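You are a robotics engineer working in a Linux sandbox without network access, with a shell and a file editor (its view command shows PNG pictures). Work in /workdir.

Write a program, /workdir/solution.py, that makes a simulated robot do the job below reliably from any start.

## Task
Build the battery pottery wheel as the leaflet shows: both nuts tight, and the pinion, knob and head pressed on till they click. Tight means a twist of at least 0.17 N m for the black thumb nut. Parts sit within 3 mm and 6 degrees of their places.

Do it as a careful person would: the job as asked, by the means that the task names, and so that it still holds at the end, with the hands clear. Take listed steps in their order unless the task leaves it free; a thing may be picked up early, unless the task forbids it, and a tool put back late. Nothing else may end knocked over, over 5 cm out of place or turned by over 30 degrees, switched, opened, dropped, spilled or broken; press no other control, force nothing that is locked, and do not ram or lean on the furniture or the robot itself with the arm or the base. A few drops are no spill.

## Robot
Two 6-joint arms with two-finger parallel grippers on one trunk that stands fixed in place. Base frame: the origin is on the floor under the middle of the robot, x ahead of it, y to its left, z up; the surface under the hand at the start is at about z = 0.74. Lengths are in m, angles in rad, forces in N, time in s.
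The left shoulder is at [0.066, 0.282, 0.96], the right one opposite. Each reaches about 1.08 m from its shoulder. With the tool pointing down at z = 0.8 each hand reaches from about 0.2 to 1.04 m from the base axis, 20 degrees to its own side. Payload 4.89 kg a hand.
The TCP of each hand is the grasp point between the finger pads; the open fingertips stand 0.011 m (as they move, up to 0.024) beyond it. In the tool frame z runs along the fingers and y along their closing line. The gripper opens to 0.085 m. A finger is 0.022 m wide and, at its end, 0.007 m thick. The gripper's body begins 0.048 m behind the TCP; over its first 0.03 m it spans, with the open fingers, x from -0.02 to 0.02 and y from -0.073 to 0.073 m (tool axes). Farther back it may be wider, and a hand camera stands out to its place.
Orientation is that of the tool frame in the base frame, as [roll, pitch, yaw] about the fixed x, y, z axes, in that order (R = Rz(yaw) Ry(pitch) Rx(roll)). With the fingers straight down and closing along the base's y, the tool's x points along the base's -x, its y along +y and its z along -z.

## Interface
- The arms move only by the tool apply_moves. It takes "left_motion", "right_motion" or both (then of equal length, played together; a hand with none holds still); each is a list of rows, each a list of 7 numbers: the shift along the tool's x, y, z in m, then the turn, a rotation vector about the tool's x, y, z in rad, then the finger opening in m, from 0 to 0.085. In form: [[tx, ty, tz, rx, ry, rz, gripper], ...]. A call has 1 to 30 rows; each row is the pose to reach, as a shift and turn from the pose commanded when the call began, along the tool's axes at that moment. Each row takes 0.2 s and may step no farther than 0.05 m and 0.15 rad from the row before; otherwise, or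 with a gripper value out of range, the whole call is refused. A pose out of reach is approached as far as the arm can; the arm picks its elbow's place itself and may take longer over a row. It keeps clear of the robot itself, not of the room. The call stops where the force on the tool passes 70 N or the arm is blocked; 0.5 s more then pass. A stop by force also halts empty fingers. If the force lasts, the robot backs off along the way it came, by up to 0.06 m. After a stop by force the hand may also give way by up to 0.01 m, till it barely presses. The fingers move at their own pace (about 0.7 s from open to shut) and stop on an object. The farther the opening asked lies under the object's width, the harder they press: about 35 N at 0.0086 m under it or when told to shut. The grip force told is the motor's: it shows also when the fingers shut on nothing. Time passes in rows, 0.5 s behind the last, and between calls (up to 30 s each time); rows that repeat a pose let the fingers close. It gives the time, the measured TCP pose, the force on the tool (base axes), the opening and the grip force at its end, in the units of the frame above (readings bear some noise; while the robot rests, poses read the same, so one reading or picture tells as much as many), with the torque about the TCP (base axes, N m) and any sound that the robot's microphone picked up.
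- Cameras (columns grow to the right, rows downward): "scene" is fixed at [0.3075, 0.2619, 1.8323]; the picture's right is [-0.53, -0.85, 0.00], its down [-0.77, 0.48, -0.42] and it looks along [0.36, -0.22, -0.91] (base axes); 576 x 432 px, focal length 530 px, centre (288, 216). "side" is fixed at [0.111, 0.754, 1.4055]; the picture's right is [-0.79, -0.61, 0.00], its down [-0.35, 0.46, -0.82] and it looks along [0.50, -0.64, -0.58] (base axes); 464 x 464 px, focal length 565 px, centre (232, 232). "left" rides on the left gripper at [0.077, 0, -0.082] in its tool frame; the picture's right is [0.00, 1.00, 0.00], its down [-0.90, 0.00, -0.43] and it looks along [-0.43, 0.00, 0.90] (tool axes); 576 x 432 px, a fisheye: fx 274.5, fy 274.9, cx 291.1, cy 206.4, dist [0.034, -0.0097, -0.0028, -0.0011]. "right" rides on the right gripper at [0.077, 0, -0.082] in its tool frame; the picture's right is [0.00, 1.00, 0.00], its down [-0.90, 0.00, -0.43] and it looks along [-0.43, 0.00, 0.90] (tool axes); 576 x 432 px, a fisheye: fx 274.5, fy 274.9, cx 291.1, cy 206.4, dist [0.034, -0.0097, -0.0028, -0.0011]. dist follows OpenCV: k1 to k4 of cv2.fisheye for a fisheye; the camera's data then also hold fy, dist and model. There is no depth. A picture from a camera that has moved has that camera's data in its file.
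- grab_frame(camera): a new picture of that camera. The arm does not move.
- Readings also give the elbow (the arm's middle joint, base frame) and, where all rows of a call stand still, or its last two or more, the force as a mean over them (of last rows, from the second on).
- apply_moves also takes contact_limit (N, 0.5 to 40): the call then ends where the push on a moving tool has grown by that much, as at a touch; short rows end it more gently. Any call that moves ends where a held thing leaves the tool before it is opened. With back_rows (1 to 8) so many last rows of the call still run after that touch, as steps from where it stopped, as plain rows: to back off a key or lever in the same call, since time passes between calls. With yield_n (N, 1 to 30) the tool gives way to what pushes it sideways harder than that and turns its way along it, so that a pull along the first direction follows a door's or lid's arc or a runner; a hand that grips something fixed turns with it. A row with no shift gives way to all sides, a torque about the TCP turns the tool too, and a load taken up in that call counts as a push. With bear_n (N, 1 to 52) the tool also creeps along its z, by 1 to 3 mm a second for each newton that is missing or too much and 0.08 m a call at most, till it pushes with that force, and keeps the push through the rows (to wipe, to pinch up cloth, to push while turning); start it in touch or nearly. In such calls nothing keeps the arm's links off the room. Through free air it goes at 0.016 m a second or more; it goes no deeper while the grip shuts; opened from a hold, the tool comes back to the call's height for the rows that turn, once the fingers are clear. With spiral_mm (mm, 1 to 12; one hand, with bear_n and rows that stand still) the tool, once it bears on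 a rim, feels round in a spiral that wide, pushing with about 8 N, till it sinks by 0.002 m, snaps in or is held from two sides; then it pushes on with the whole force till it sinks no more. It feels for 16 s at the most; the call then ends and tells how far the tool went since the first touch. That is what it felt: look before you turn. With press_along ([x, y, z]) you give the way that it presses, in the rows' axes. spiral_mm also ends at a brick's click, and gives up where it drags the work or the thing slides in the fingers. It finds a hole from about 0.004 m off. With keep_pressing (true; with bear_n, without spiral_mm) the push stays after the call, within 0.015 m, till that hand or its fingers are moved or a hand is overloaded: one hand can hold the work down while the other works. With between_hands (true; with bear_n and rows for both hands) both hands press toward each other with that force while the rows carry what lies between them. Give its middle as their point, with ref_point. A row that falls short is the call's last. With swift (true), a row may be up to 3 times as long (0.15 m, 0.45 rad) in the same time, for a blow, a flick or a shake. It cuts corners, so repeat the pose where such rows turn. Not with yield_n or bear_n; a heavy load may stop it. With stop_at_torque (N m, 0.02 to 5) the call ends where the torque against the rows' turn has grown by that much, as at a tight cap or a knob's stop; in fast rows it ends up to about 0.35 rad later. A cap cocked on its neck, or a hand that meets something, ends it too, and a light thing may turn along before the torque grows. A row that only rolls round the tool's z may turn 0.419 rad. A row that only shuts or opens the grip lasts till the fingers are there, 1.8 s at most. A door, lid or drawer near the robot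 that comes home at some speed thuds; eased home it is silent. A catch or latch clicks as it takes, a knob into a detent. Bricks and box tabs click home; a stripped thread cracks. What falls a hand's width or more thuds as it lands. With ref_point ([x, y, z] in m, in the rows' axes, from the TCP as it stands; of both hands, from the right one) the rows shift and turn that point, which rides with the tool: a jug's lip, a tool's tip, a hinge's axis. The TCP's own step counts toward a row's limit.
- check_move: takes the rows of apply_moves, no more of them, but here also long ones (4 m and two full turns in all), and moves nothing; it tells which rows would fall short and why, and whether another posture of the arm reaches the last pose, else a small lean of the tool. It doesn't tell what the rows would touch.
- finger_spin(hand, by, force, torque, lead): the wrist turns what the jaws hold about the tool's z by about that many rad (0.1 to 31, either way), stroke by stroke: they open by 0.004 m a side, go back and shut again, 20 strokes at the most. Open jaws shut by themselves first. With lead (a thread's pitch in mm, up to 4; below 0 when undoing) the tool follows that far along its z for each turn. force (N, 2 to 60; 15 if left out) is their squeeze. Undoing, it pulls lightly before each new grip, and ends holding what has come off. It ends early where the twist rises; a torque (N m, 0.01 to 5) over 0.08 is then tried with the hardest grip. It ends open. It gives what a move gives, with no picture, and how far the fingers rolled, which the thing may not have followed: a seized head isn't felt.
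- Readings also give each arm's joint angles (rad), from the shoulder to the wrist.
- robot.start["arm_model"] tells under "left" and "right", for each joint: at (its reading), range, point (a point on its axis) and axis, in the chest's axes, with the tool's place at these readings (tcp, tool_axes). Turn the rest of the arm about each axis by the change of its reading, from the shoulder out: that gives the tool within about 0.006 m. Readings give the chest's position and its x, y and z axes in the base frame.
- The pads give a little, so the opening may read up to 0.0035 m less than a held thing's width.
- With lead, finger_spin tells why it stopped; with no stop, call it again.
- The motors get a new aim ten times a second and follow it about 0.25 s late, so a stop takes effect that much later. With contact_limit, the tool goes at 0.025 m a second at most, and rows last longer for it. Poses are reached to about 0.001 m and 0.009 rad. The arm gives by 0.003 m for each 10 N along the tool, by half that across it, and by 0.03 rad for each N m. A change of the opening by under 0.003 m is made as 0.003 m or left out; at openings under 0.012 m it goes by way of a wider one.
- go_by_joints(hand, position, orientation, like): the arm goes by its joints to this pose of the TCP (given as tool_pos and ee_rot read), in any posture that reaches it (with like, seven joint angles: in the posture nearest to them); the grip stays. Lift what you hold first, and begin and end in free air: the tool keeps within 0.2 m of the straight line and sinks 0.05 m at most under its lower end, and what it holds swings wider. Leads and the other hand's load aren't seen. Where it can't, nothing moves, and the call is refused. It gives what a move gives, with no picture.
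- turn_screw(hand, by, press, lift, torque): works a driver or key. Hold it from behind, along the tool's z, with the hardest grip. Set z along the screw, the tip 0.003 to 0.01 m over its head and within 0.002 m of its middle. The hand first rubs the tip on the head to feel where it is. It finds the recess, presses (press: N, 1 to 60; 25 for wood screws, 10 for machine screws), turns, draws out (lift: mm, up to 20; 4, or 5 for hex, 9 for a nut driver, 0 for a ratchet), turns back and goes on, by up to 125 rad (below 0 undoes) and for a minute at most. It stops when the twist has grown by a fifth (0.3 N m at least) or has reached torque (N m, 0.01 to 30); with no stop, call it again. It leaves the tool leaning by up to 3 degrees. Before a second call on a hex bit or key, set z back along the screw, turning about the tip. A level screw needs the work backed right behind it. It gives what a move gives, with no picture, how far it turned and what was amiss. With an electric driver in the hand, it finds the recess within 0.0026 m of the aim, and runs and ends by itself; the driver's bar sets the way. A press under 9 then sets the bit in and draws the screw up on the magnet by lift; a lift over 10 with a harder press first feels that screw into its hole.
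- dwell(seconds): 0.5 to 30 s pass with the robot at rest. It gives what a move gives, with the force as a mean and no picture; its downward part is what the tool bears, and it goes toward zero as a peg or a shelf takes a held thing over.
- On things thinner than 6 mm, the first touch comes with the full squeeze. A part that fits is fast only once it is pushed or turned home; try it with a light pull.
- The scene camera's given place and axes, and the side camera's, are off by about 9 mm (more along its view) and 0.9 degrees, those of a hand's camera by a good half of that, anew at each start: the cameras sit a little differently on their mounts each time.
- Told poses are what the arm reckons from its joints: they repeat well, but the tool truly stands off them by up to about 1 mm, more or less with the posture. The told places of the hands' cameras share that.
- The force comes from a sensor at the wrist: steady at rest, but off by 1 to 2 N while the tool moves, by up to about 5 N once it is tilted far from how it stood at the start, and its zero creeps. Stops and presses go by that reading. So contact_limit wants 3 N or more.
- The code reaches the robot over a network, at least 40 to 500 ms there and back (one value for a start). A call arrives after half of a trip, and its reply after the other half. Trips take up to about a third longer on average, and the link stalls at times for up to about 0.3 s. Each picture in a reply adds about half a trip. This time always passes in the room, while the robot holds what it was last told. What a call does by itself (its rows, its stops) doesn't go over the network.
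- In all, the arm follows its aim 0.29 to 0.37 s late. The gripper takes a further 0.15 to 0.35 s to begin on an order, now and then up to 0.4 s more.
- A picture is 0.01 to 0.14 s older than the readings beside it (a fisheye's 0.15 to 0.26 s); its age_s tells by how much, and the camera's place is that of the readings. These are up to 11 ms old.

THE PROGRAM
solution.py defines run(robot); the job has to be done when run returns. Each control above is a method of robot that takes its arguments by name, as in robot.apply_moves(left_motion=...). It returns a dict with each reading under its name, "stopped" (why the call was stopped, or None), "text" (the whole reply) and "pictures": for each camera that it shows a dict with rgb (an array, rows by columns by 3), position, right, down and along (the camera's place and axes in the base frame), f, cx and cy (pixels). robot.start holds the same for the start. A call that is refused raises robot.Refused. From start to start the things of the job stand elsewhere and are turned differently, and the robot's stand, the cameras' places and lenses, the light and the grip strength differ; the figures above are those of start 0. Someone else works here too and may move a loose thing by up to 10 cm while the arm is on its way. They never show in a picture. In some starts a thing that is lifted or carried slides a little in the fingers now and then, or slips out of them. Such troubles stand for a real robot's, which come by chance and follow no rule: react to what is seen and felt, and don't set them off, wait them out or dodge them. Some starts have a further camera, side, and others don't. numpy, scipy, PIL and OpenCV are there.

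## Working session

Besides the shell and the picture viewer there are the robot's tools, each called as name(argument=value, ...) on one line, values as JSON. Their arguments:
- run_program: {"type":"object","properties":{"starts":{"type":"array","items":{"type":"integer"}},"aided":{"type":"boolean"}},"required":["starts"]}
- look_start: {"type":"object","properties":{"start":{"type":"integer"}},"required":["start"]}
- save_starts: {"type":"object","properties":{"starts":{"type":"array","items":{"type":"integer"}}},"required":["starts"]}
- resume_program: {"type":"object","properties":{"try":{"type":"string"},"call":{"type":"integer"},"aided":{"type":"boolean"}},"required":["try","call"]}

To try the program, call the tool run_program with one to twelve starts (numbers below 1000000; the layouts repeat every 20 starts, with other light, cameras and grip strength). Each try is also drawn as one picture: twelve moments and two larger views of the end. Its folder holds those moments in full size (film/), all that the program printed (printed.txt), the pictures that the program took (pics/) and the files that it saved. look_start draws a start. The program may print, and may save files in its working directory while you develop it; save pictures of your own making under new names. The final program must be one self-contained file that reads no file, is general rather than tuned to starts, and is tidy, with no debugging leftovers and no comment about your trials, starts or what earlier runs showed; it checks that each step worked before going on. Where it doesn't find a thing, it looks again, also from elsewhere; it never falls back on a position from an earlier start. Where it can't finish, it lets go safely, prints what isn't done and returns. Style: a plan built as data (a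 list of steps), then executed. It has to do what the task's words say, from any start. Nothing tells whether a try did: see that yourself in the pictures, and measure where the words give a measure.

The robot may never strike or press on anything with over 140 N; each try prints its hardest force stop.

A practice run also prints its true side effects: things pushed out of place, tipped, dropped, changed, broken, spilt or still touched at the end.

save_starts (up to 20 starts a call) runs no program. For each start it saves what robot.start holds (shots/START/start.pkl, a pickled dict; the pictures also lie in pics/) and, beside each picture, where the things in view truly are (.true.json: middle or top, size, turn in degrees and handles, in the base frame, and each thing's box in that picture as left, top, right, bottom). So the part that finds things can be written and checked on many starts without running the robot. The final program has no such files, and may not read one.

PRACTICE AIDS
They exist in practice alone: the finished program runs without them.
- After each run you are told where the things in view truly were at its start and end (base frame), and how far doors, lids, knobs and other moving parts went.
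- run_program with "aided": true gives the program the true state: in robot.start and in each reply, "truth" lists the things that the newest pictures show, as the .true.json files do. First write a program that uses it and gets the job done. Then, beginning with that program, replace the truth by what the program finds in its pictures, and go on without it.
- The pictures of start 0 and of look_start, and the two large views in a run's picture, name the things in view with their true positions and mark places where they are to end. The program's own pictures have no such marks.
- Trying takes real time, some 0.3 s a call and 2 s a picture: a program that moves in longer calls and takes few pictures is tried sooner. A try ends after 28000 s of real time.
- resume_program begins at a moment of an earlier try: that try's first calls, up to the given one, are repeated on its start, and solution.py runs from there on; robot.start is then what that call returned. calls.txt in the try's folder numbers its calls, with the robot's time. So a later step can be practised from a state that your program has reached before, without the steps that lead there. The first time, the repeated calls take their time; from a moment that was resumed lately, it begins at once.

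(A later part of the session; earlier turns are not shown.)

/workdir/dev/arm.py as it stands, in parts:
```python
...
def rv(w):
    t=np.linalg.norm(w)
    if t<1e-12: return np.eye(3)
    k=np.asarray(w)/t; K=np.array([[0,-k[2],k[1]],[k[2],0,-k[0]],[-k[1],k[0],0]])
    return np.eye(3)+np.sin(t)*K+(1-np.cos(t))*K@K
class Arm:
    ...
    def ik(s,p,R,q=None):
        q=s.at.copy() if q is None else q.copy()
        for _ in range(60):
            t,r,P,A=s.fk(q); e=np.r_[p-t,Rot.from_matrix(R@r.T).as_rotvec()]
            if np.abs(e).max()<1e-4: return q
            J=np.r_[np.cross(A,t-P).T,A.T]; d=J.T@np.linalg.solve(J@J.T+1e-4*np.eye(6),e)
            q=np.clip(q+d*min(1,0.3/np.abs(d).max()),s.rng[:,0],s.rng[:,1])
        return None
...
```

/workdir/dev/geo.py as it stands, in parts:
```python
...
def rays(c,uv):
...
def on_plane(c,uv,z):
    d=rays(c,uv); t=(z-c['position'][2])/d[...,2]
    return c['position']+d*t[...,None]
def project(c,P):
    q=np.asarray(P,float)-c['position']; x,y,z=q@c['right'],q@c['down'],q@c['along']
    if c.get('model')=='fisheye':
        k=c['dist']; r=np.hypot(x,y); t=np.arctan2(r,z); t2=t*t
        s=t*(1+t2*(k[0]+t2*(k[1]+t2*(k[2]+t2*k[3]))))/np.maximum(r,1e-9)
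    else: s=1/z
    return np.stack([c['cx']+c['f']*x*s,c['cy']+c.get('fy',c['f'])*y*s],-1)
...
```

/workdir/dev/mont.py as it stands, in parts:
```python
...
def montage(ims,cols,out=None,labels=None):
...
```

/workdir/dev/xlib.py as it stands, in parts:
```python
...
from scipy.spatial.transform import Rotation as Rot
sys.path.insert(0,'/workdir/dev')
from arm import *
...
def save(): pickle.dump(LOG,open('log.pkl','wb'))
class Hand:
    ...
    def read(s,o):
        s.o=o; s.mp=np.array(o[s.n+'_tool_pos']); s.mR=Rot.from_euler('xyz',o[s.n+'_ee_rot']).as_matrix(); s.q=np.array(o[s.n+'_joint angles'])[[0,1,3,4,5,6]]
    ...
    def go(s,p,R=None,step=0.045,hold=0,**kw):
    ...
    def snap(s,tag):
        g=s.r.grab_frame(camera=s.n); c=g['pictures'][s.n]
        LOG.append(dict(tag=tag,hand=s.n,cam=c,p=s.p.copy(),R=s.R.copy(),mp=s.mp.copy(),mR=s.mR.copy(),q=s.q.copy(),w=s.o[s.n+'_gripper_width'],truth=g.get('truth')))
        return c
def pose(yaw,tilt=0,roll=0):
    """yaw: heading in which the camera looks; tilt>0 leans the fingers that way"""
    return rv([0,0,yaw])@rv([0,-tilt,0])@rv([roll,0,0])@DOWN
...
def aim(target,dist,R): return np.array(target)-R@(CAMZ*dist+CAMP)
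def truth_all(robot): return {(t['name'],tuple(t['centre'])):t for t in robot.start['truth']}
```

View /workdir/tmp/a.png

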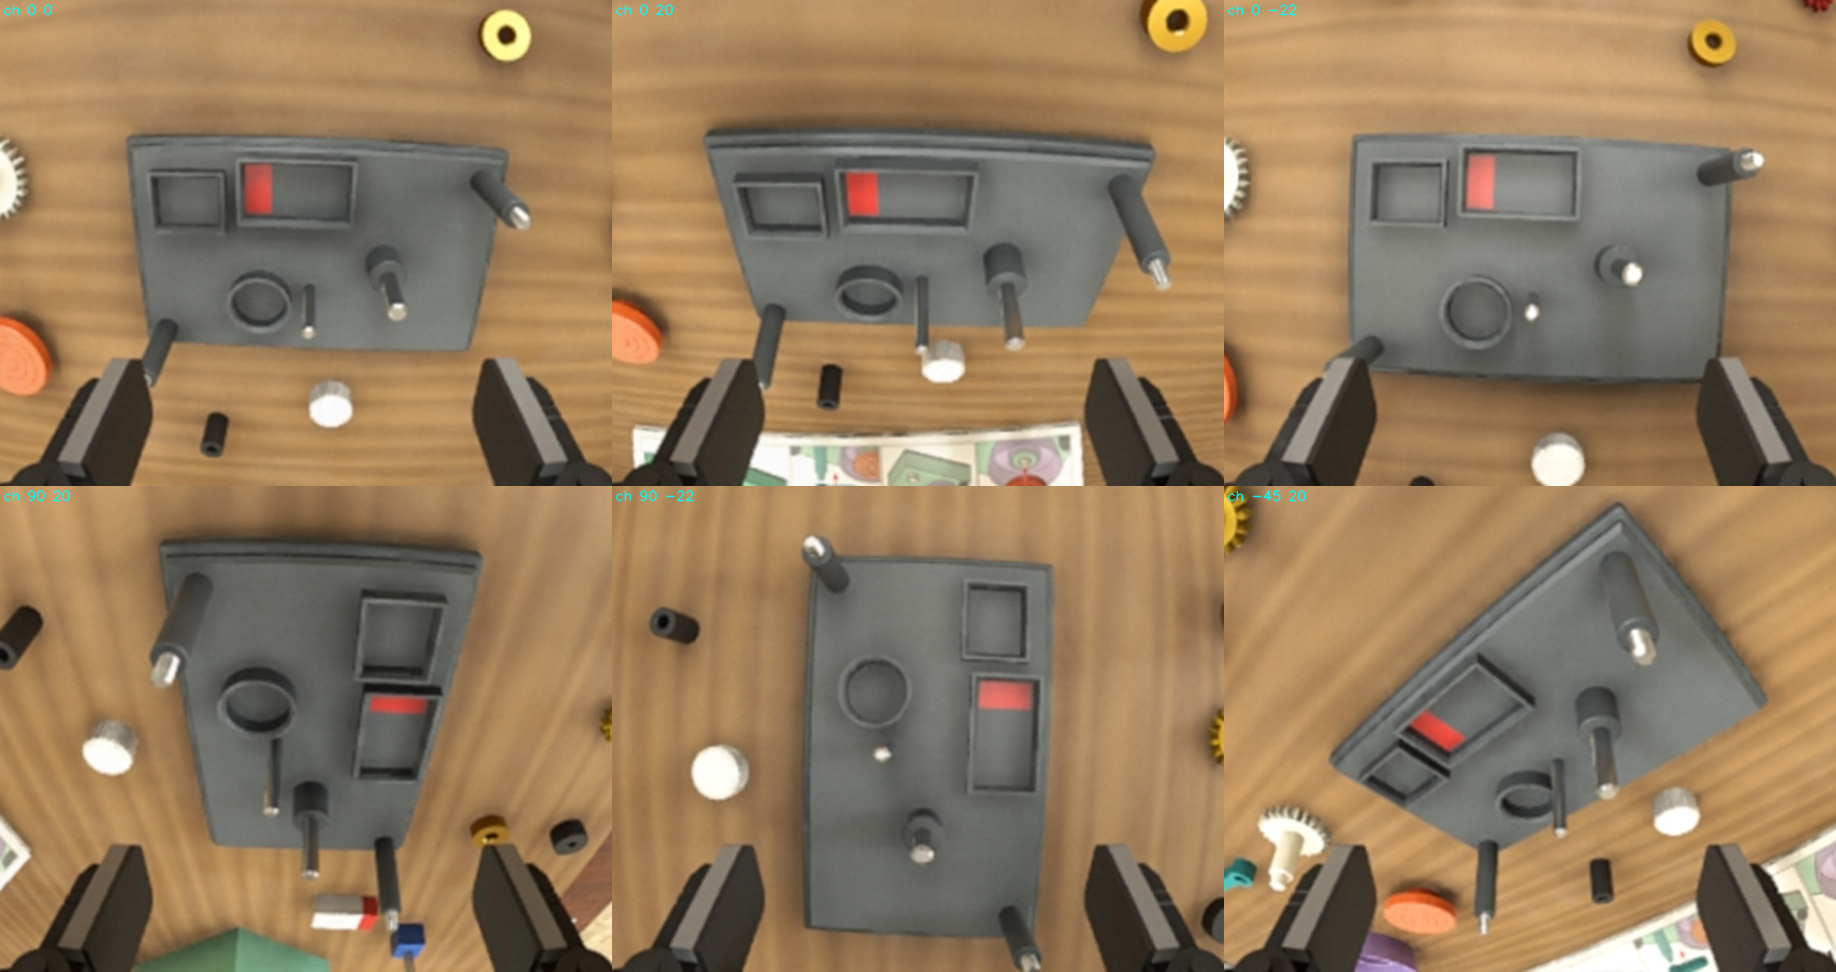

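```bash
cd /workdir; cat > dev/ba.py <<'E'
"""Feature-based hand-eye calibration of logged views (development only)."""
from geo import *
from arm import rv
from scipy.optimize import least_squares
def fix(c,m):
    C=np.stack([c['right'],c['down'],c['along']],1); u,_,vt=np.linalg.svd(C); C=u@vt
    d=dict(c); d['position']=c['position']+C@m[:3]; C=C@rv(m[3:]); d['right'],d['down'],d['along']=C.T; return d
def ortho(c,ctr,half,res,z,yaw=0,interp=cv2.INTER_CUBIC):
    hx,hy=(half,half) if np.isscalar(half) else half
    X,Y=np.meshgrid(np.arange(-hx,hx,res),np.arange(hy,-hy,-res)); cs,sn=np.cos(yaw),np.sin(yaw)
    P=np.stack([ctr[0]+cs*X-sn*Y,ctr[1]+sn*X+cs*Y,np.full_like(X,z)],-1); uv=project(c,P).astype(np.float32)
    return cv2.remap(c['rgb'],uv[...,0],uv[...,1],interp),uv
def calib(cams,verbose=True):
    sift=cv2.SIFT_create(contrastThreshold=0.02); F=[]
    for c in cams:
        ctr=on_plane(c,np.array([288,200.]),0.745); im,uv=ortho(c,ctr,0.25,0.0007,0.745)
        m=((uv[...,1]<255)&(uv[...,1]>5)&(uv[...,0]>40)&(uv[...,0]<540))|((abs(uv[...,0]-291)<75)&(uv[...,1]<390)&(uv[...,1]>5))
        k,d=sift.detectAndCompute(cv2.cvtColor(im,cv2.COLOR_RGB2GRAY),m.astype(np.uint8))
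        p=np.array([x.pt for x in k],np.float32)-0.25
        F.append((cv2.remap(uv,p[:,:1],p[:,1:],cv2.INTER_LINEAR)[:,0],d))
    M=[]; bf=cv2.BFMatcher()
    for i in range(len(cams)):
        for j in range(i):
            if np.linalg.norm(cams[i]['position']-cams[j]['position'])<0.04: continue
            for a,b in bf.knnMatch(F[i][1],F[j][1],k=2):
                if a.distance<0.6*b.distance: M.append((i,j,*F[i][0][a.queryIdx],*F[j][0][a.trainIdx]))
    M=np.array(M); I=M[:,0].astype(int); J=M[:,1].astype(int)
    e=dict(cams[0],right=np.array([1.,0,0]),down=np.array([0,1.,0]),along=np.array([0,0,1.]))
    ra,rb=rays(e,M[:,2:4]),rays(e,M[:,4:6])
    def res(m):
        cs=[fix(c,m) for c in cams]; P=np.array([c['position'] for c in cs]); C=np.array([np.stack([c['right'],c['down'],c['along']],1) for c in cs])
        a=np.einsum('nij,nj->ni',C[I],ra); b=np.einsum('nij,nj->ni',C[J],rb); n=np.cross(a,b); n/=np.linalg.norm(n,axis=1,keepdims=True)
        return ((P[I]-P[J])*n).sum(1)*1000
    m=np.zeros(6)
    for s in (5,1,0.4): m=least_squares(res,m,loss='cauchy',f_scale=s,x_scale=0.003).x
    if verbose: print(len(M),(m*1000).round(2),np.median(abs(res(m))))
    return m
E
cat > tmp/v.py <<'E'
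import sys; sys.path.insert(0,'/workdir/dev')
from ba import *; from mont import montage
L=pickle.load(open('/workdir/runs/003_start12/log.pkl','rb'))
cams=[l['cam'] for l in L]
m=calib(cams); calib(cams[:15]); calib(cams[15:30]); calib(cams[30:])
np.save('/workdir/tmp/m12l.npy',m)
def grid(im,hx,hy,res):
    im=im.copy()
    for x in np.arange(-0.1,0.101,0.01):
        u=int(round((x+hx)/res)); im[::4,u]=(255,255,0); cv2.putText(im,f'{x*1000:.0f}',(u-10,12),0,0.4,(255,255,255))
    for y in np.arange(-0.06,0.061,0.01):
        v=int(round((hy-y)/res)); im[v,::4]=(255,255,0); cv2.putText(im,f'{y*1000:.0f}',(0,v),0,0.4,(255,255,255))
    return im
r=0.00025
def avg(idx,ctr,z,yaw): return grid(np.median([ortho(fix(cams[i],m),ctr,(0.11,0.07),r,z,np.radians(yaw))[0] for i in idx],0).astype(np.uint8),0.11,0.07,r)
top=[2,5,8,11,20,23,26,29]
montage([avg(top,(0.747,0.117),0.748,-92),avg(top,(0.747,0.117),0.756,-92),avg([32,35,40,43],(0.841,0.469),0.794,-137),avg([32,35,40,43],(0.841,0.469),0.81,-137)],2,'/workdir/tmp/a.png')
E
python3 tmp/v.py
```

```text
4705 [-1.5000e-01 -1.2000e-01  2.2011e+02  2.2059e+02 -1.0020e+01  4.7630e+01] 4.011737901923513
1055 [-1.00000e-01 -2.80000e-01  2.20000e+02 -4.68200e+01 -8.82200e+01
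  1.41784e+03] 1.645962796800666
826 [-1.0000e-02 -4.1000e-01  2.2098e+02  5.6500e+01 -8.0980e+01  1.4688e+03] 1.512016857754477
574 [-1.40000e-01  5.90000e-01  2.19590e+02 -1.62940e+02 -1.06500e+02
 -1.11249e+03] 0.6365516457413144
```

View /workdir/tmp/a.png

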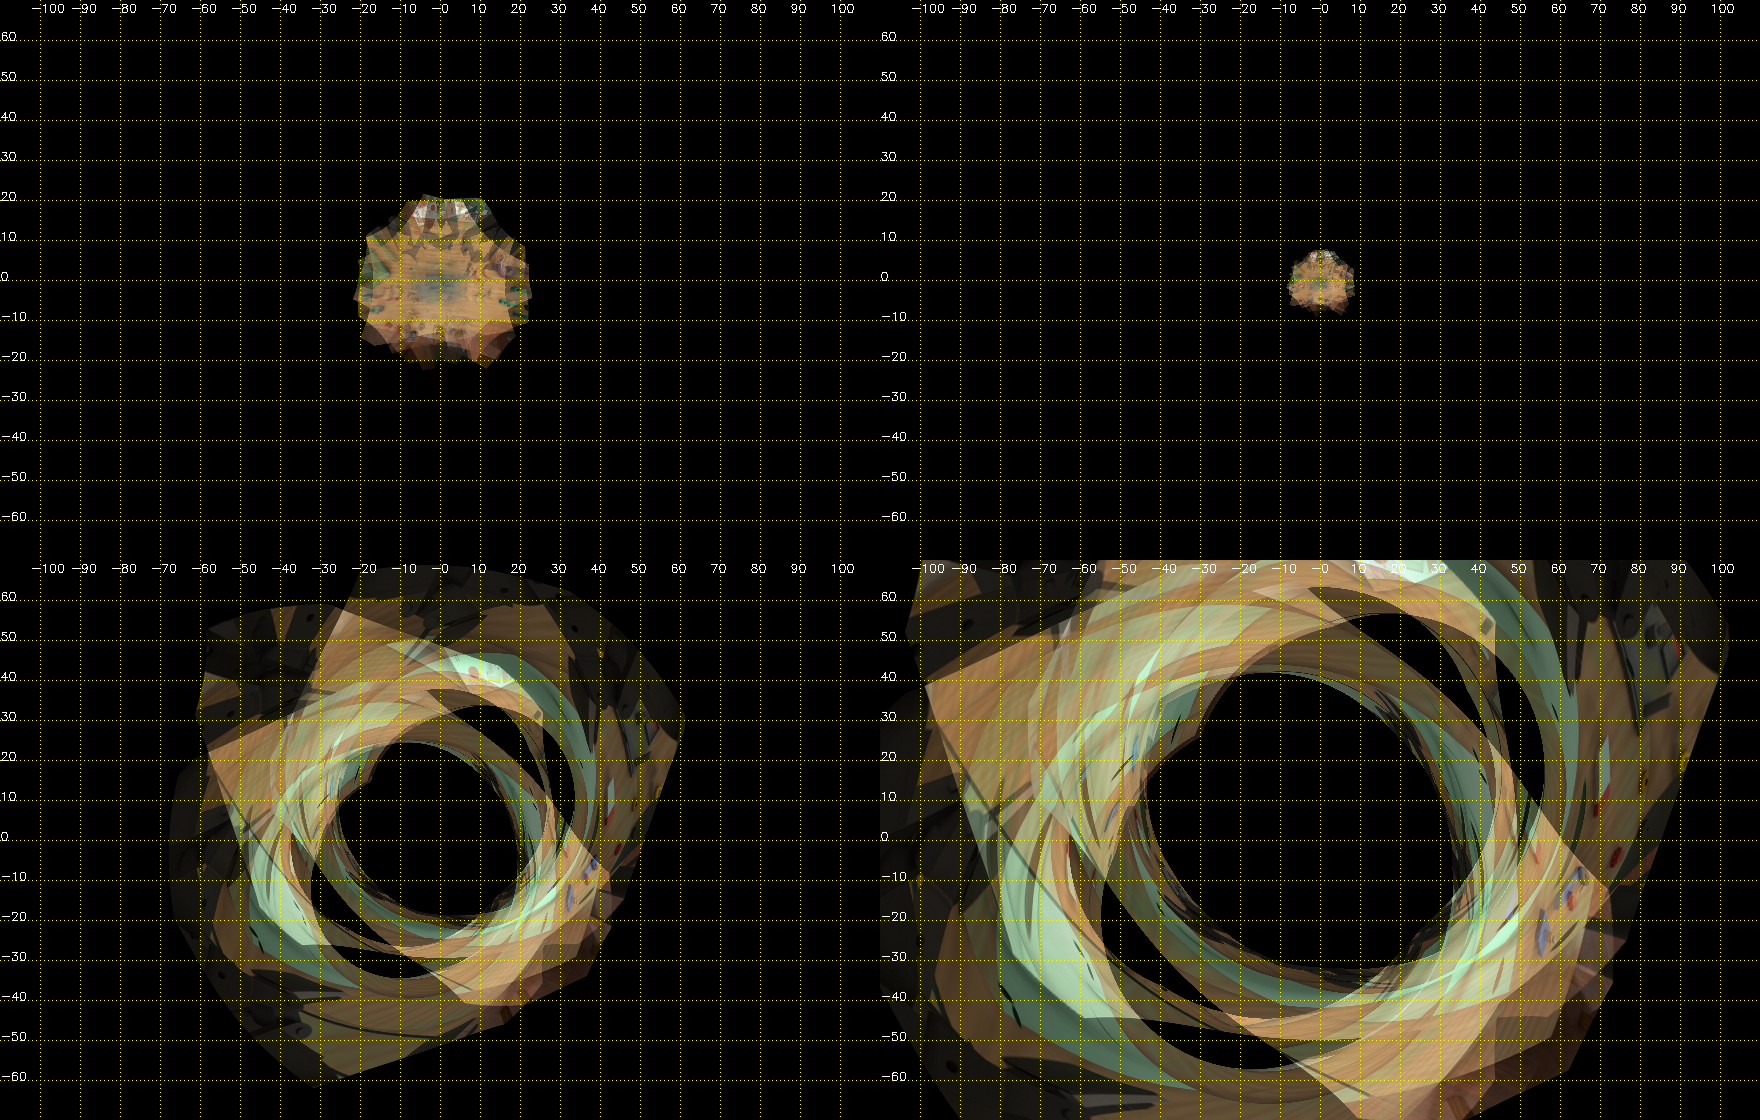

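```bash
cd /workdir; python3 - <<'E'
s=open('dev/ba.py').read()
s=s.replace("    M=np.array(M); I=","""    M=[x for x in M if np.linalg.norm(on_plane(cams[x[0]],x[2:4],0.748)-on_plane(cams[x[1]],x[4:6],0.748))<0.04 and np.hypot(x[2]-x[4],x[3]-x[5])>3]
    M=np.array(M); I=""")
s=s.replace("return ((P[I]-P[J])*n).sum(1)*1000","return np.r_[((P[I]-P[J])*n).sum(1)*1000,m*100]")
s=s.replace("for s in (5,1,0.4)","for s in (2,1,0.4)")
open('dev/ba.py','w').write(s)
E
python3 tmp/v.py
```

```text
2846 [  0.48  -3.19  -3.71 -12.1   -9.61   2.65] 0.8371907078526983
804 [  0.36  -3.78  -3.4  -14.69  -9.98   2.56] 0.8698866587850934
675 [ -0.16  -2.86   1.19 -10.28  -7.36  -2.  ] 0.7614126373485417
225 [  0.56  -2.66  -2.73 -10.32  -9.9    3.02] 0.4307093613068323
```

View /workdir/tmp/a.png

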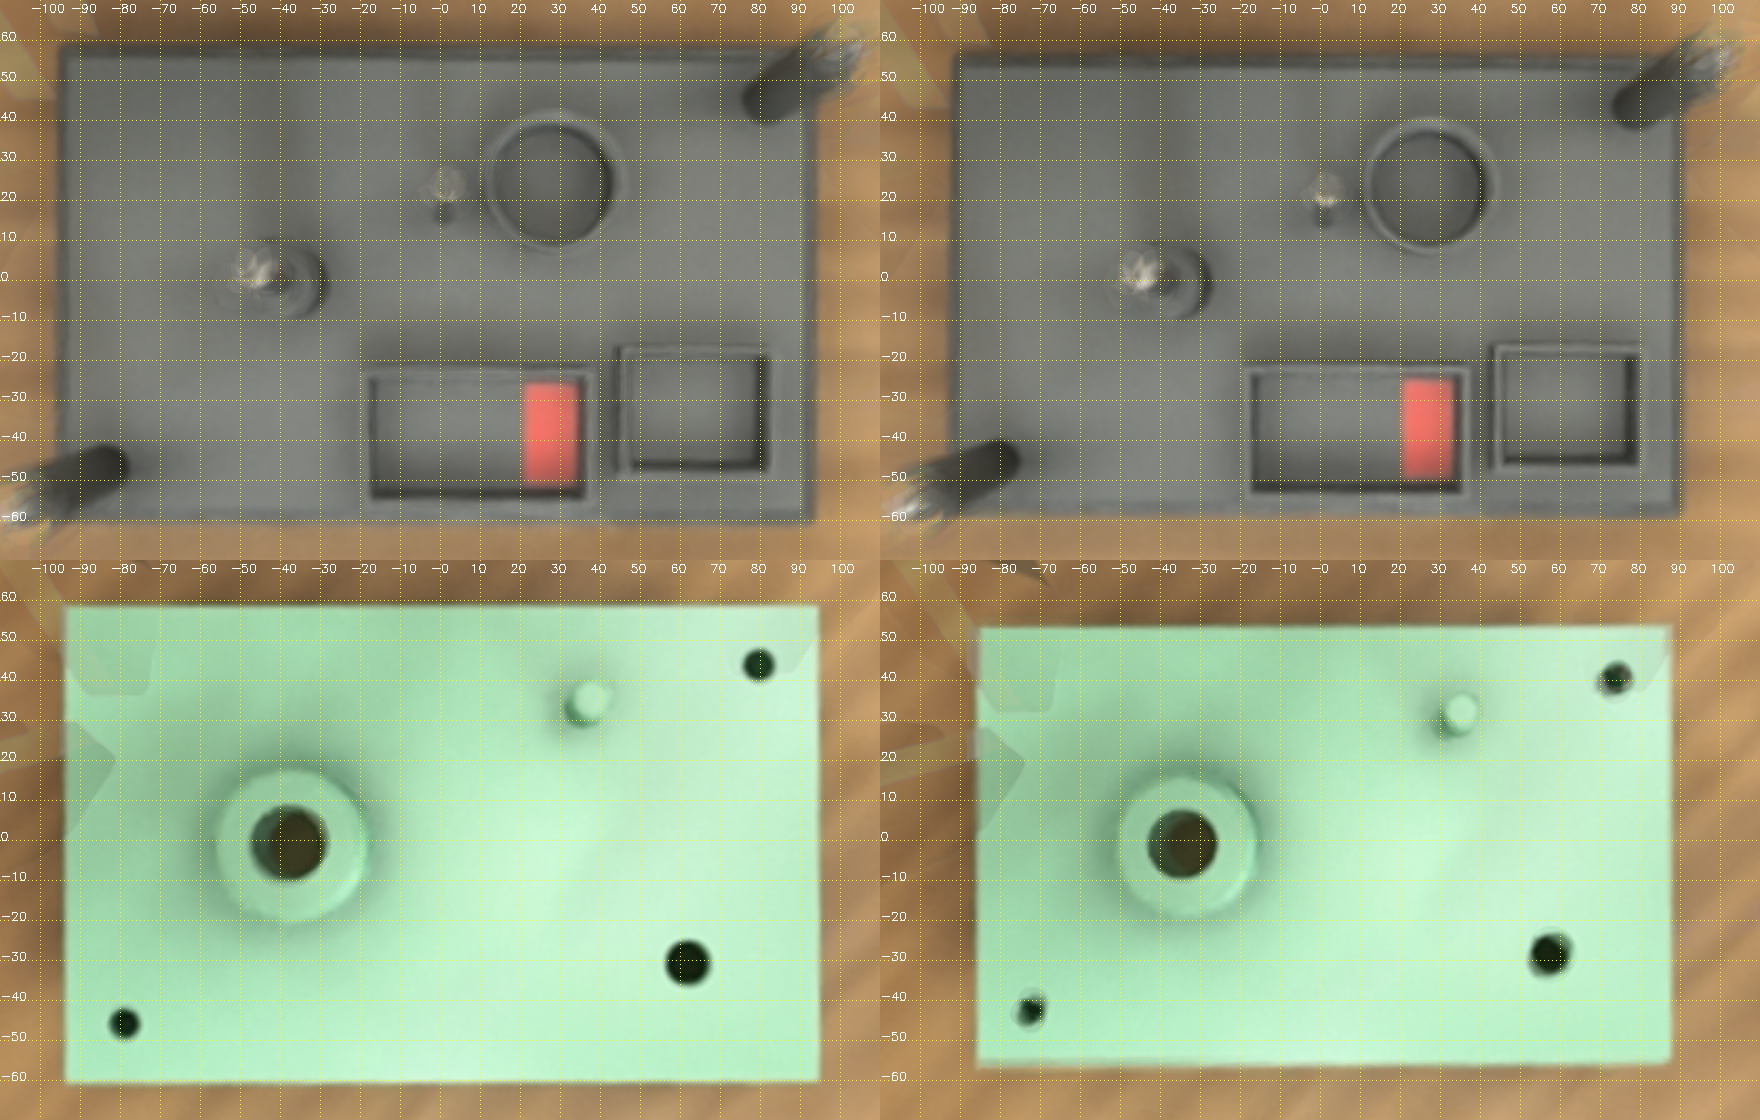

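```bash
cd /workdir; cat > solution.py <<'E'
import sys; sys.path.insert(0,'/workdir/dev')
from xlib import *
from geo import on_plane
import cv2
def run(robot):
    T=list(truth_all(robot).values())
    L=Hand(robot,'left'); R=Hand(robot,'right'); d=np.radians
    c=robot.start['pictures']['right']; h=cv2.cvtColor(c['rgb'],cv2.COLOR_RGB2HSV)
    m=((h[...,0]<9)&(h[...,0]>3)&(h[...,1]>150)&(h[...,2]>190)).astype(np.uint8); n,lab,st,ce=cv2.connectedComponentsWithStats(m)
    hp=on_plane(c,ce[1+np.argmax(st[1:,4])],0.756); print('head',hp)
    T.append(dict(name='head',centre=[hp[0],hp[1],0.75],foot_top_z=[0.74,0.76]))
    def visit(H,p,Rm,tag):
        if H.arm.ik(p,Rm,H.q) is None: print('unreach',tag); return
        H.go(p,Rm,hold=1); H.snap(tag)
    for H,O,park in ((L,R,[0.45,-0.45,1.02]),(R,L,[0.45,0.45,1.02])):
        O.go(park,pose(0))
        for t in T:
            c=np.array(t['centre'])
            if (c[1]>0)!=(H is L) or t['name'] in('wheel chassis','green wheel cover'): continue
            top=t['foot_top_z'][1]
            H.go([H.p[0],H.p[1],0.89],pose(0))
            H.go([c[0]-0.02,c[1],0.89],pose(0))
            visit(H,np.array([c[0]+0.03,c[1],max(top+0.02,0.83)]),pose(0,d(-15)),t['name']+' top')
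            for yaw in (-50,40):
                visit(H,aim(c,0.17,pose(d(yaw),d(25))),pose(d(yaw),d(25)),t['name']+f' {yaw}')
        H.go([H.p[0],H.p[1],0.92],pose(0))
    save()
    spot=np.array([0.60,-0.12,0.80])
    R.go(spot+[0,0,0.1],pose(0))
    for g in (0.085,0.07,0.055,0.04,0.025,0.012,0.0):
        R.g=g; R.go(spot-[0,0,0.025],hold=3); R.snap(f'open {g}')
        o=R.go(spot-[0,0,0.06],contact_limit=4,step=0.002)
        print(g,o['right_gripper_width'],R.mp,o['right_force'])
        o=robot.dwell(seconds=0.5); print('   ',o['right_tool_pos'],o['right_force'])
        R.go(spot-[0,0,0.025])
    save()
E
```

```text
(no output)
```

run_program(starts=[12], aided=true)

```text
start 12: the program ran to its end; ended at 275 s after 152 calls; force stops 0; side effects: none; picture: runs/004_start12/film.png
truly, at the start (base frame, m): wheel chassis middle [0.747, 0.117, 0.776], turned -92.0 degrees; battery pack middle [0.723, 0.31, 0.749], turned 173.0 degrees; blue speed control middle [0.664, 0.369, 0.77], turned -95.0 degrees; motor middle [0.57, 0.043, 0.758], turned 62.0 degrees; black spacer sleeve middle [0.874, 0.053, 0.754], turned 141.0 degrees; brass thrust bearing middle [0.634, 0.208, 0.744], turned 1.0 degrees; yellow idler gear middle [0.576, 0.11, 0.748], turned -11.0 degrees; spindle gear middle [0.701, -0.066, 0.763], turned 35.0 degrees; green wheel cover middle [0.841, 0.469, 0.775], turned -137.0 degrees; purple slip pan middle [0.851, -0.22, 0.753], turned 127.0 degrees; teal guide post middle [0.61, -0.321, 0.771], turned 9.0 degrees; teal guide arm middle [0.685, -0.181, 0.747], turned -104.0 degrees; red pinion middle [0.593, 0.278, 0.748], turned 107.0 degrees; black thumb nut middle [0.572, 0.217, 0.746], turned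 161.0 degrees; black thumb nut middle [0.664, -0.276, 0.746], turned -63.0 degrees; white speed knob middle [0.852, 0.128, 0.748], turned -30.0 degrees
truly, at the end (base frame, m): wheel chassis middle [0.747, 0.117, 0.776], turned -92.0 degrees; battery pack middle [0.723, 0.31, 0.749], turned 173.0 degrees; blue speed control middle [0.664, 0.369, 0.77], turned -95.0 degrees; motor middle [0.57, 0.043, 0.758], turned 62.0 degrees; black spacer sleeve middle [0.874, 0.053, 0.754], turned 141.0 degrees; brass thrust bearing middle [0.634, 0.208, 0.744], turned 1.0 degrees; yellow idler gear middle [0.576, 0.11, 0.748], turned -11.0 degrees; spindle gear middle [0.755, -0.095, 0.763], turned 39.0 degrees; green wheel cover middle [0.841, 0.469, 0.775], turned -137.0 degrees; purple slip pan middle [0.851, -0.22, 0.753], turned 127.0 degrees; teal guide post middle [0.61, -0.321, 0.771], turned 9.0 degrees; teal guide arm middle [0.685, -0.181, 0.747], turned -104.0 degrees; red pinion middle [0.593, 0.278, 0.748], turned 107.0 degrees; black thumb nut middle [0.572, 0.217, 0.746], turned 161.0 degrees; black thumb nut middle [0.664, -0.276, 0.746], turned -63.0 degrees; white speed knob middle [0.852, 0.128, 0.748], turned -30.0 degrees
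head [ 1.04099871 -0.10725389  0.756     ]
unreach black spacer sleeve top
unreach white speed knob top
unreach head top
unreach head -50
0.085 0.0853 [ 0.5083 -0.1652  0.7388] [0.0, 0.9, -0.5]
    [0.5083, -0.1652, 0.7389] [-0.7, 0.8, -0.5]
0.07 0.0705 [ 0.5081 -0.1652  0.7386] [-0.5, 0.5, -0.8]
    [0.5081, -0.1652, 0.7388] [-0.4, 0.3, -0.3]
0.055 0.0553 [ 0.5081 -0.1649  0.7389] [-0.4, 0.7, 0.3]
    [0.5081, -0.1649, 0.7391] [-0.5, 0.7, 0.4]
0.04 0.0405 [ 0.5083 -0.1649  0.7386] [0.1, 0.6, 0.0]
    [0.5084, -0.1649, 0.7388] [0.0, 0.5, 0.2]
0.025 0.0253 [ 0.5083 -0.1646  0.7389] [0.1, 0.1, 0.6]
    [0.5083, -0.1646, 0.7391] [0.4, 0.6, 0.4]
0.012 0.0125 [ 0.5085 -0.1651  0.7389] [-0.2, 0.6, 0.1]
    [0.5085, -0.1651, 0.739] [-0.1, 0.7, 0.1]
0.0 0.0 [ 0.5082 -0.1646  0.7388] [-0.1, 0.1, -0.6]
    [0.5081, -0.1646, 0.7389] [-0.2, 0.2, -0.5]
```

```bash
cd /workdir; cat > tmp/v.py <<'E'
import sys; sys.path.insert(0,'/workdir/dev')
from ba import *; from mont import montage
L=pickle.load(open('/workdir/runs/004_start12/log.pkl','rb'))
ml=np.load('/workdir/tmp/m12l.npy'); mr=calib([l['cam'] for l in L if l['hand']=='right']); np.save('/workdir/tmp/m12r.npy',mr)
def vcam(c,tgt,half,n):
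    a=np.array(tgt)-c['position']; D=np.linalg.norm(a); a/=D; r=np.cross(a,[0,0,1.]); r/=np.linalg.norm(r); d=np.cross(a,r)
    g=np.linspace(-half,half,n); P=tgt+g[None,:,None]*r+g[:,None,None]*d; uv=project(c,P).astype(np.float32)
    return cv2.remap(c['rgb'],uv[...,0],uv[...,1],cv2.INTER_CUBIC)
ims=[];lab=[]
for i,l in enumerate(L):
    nm=l['tag'].rsplit(' ',1)[0]
    if nm in('open','head'): continue
    c=fix(l['cam'],ml if l['hand']=='left' else mr)
    ts=[t for t in l['truth'] if t['name']==nm]
    if not ts: continue
    t=min(ts,key=lambda t:np.linalg.norm(np.array(t['centre'])-l['p']))
    if l['tag'].endswith('40') : continue
    half=max(t['size'])*0.68
    ims.append(vcam(c,np.array(t['centre']),half,255)); lab.append(f'{i} '+l['tag'][-14:]+f' {half*2000:.0f}')
montage(ims,7,'/workdir/tmp/a.png',lab)
E
python3 tmp/v.py
```

```text
205 [ -0.53  -0.9  -14.69  -3.8    7.39   6.88] 0.8593008360279347
```

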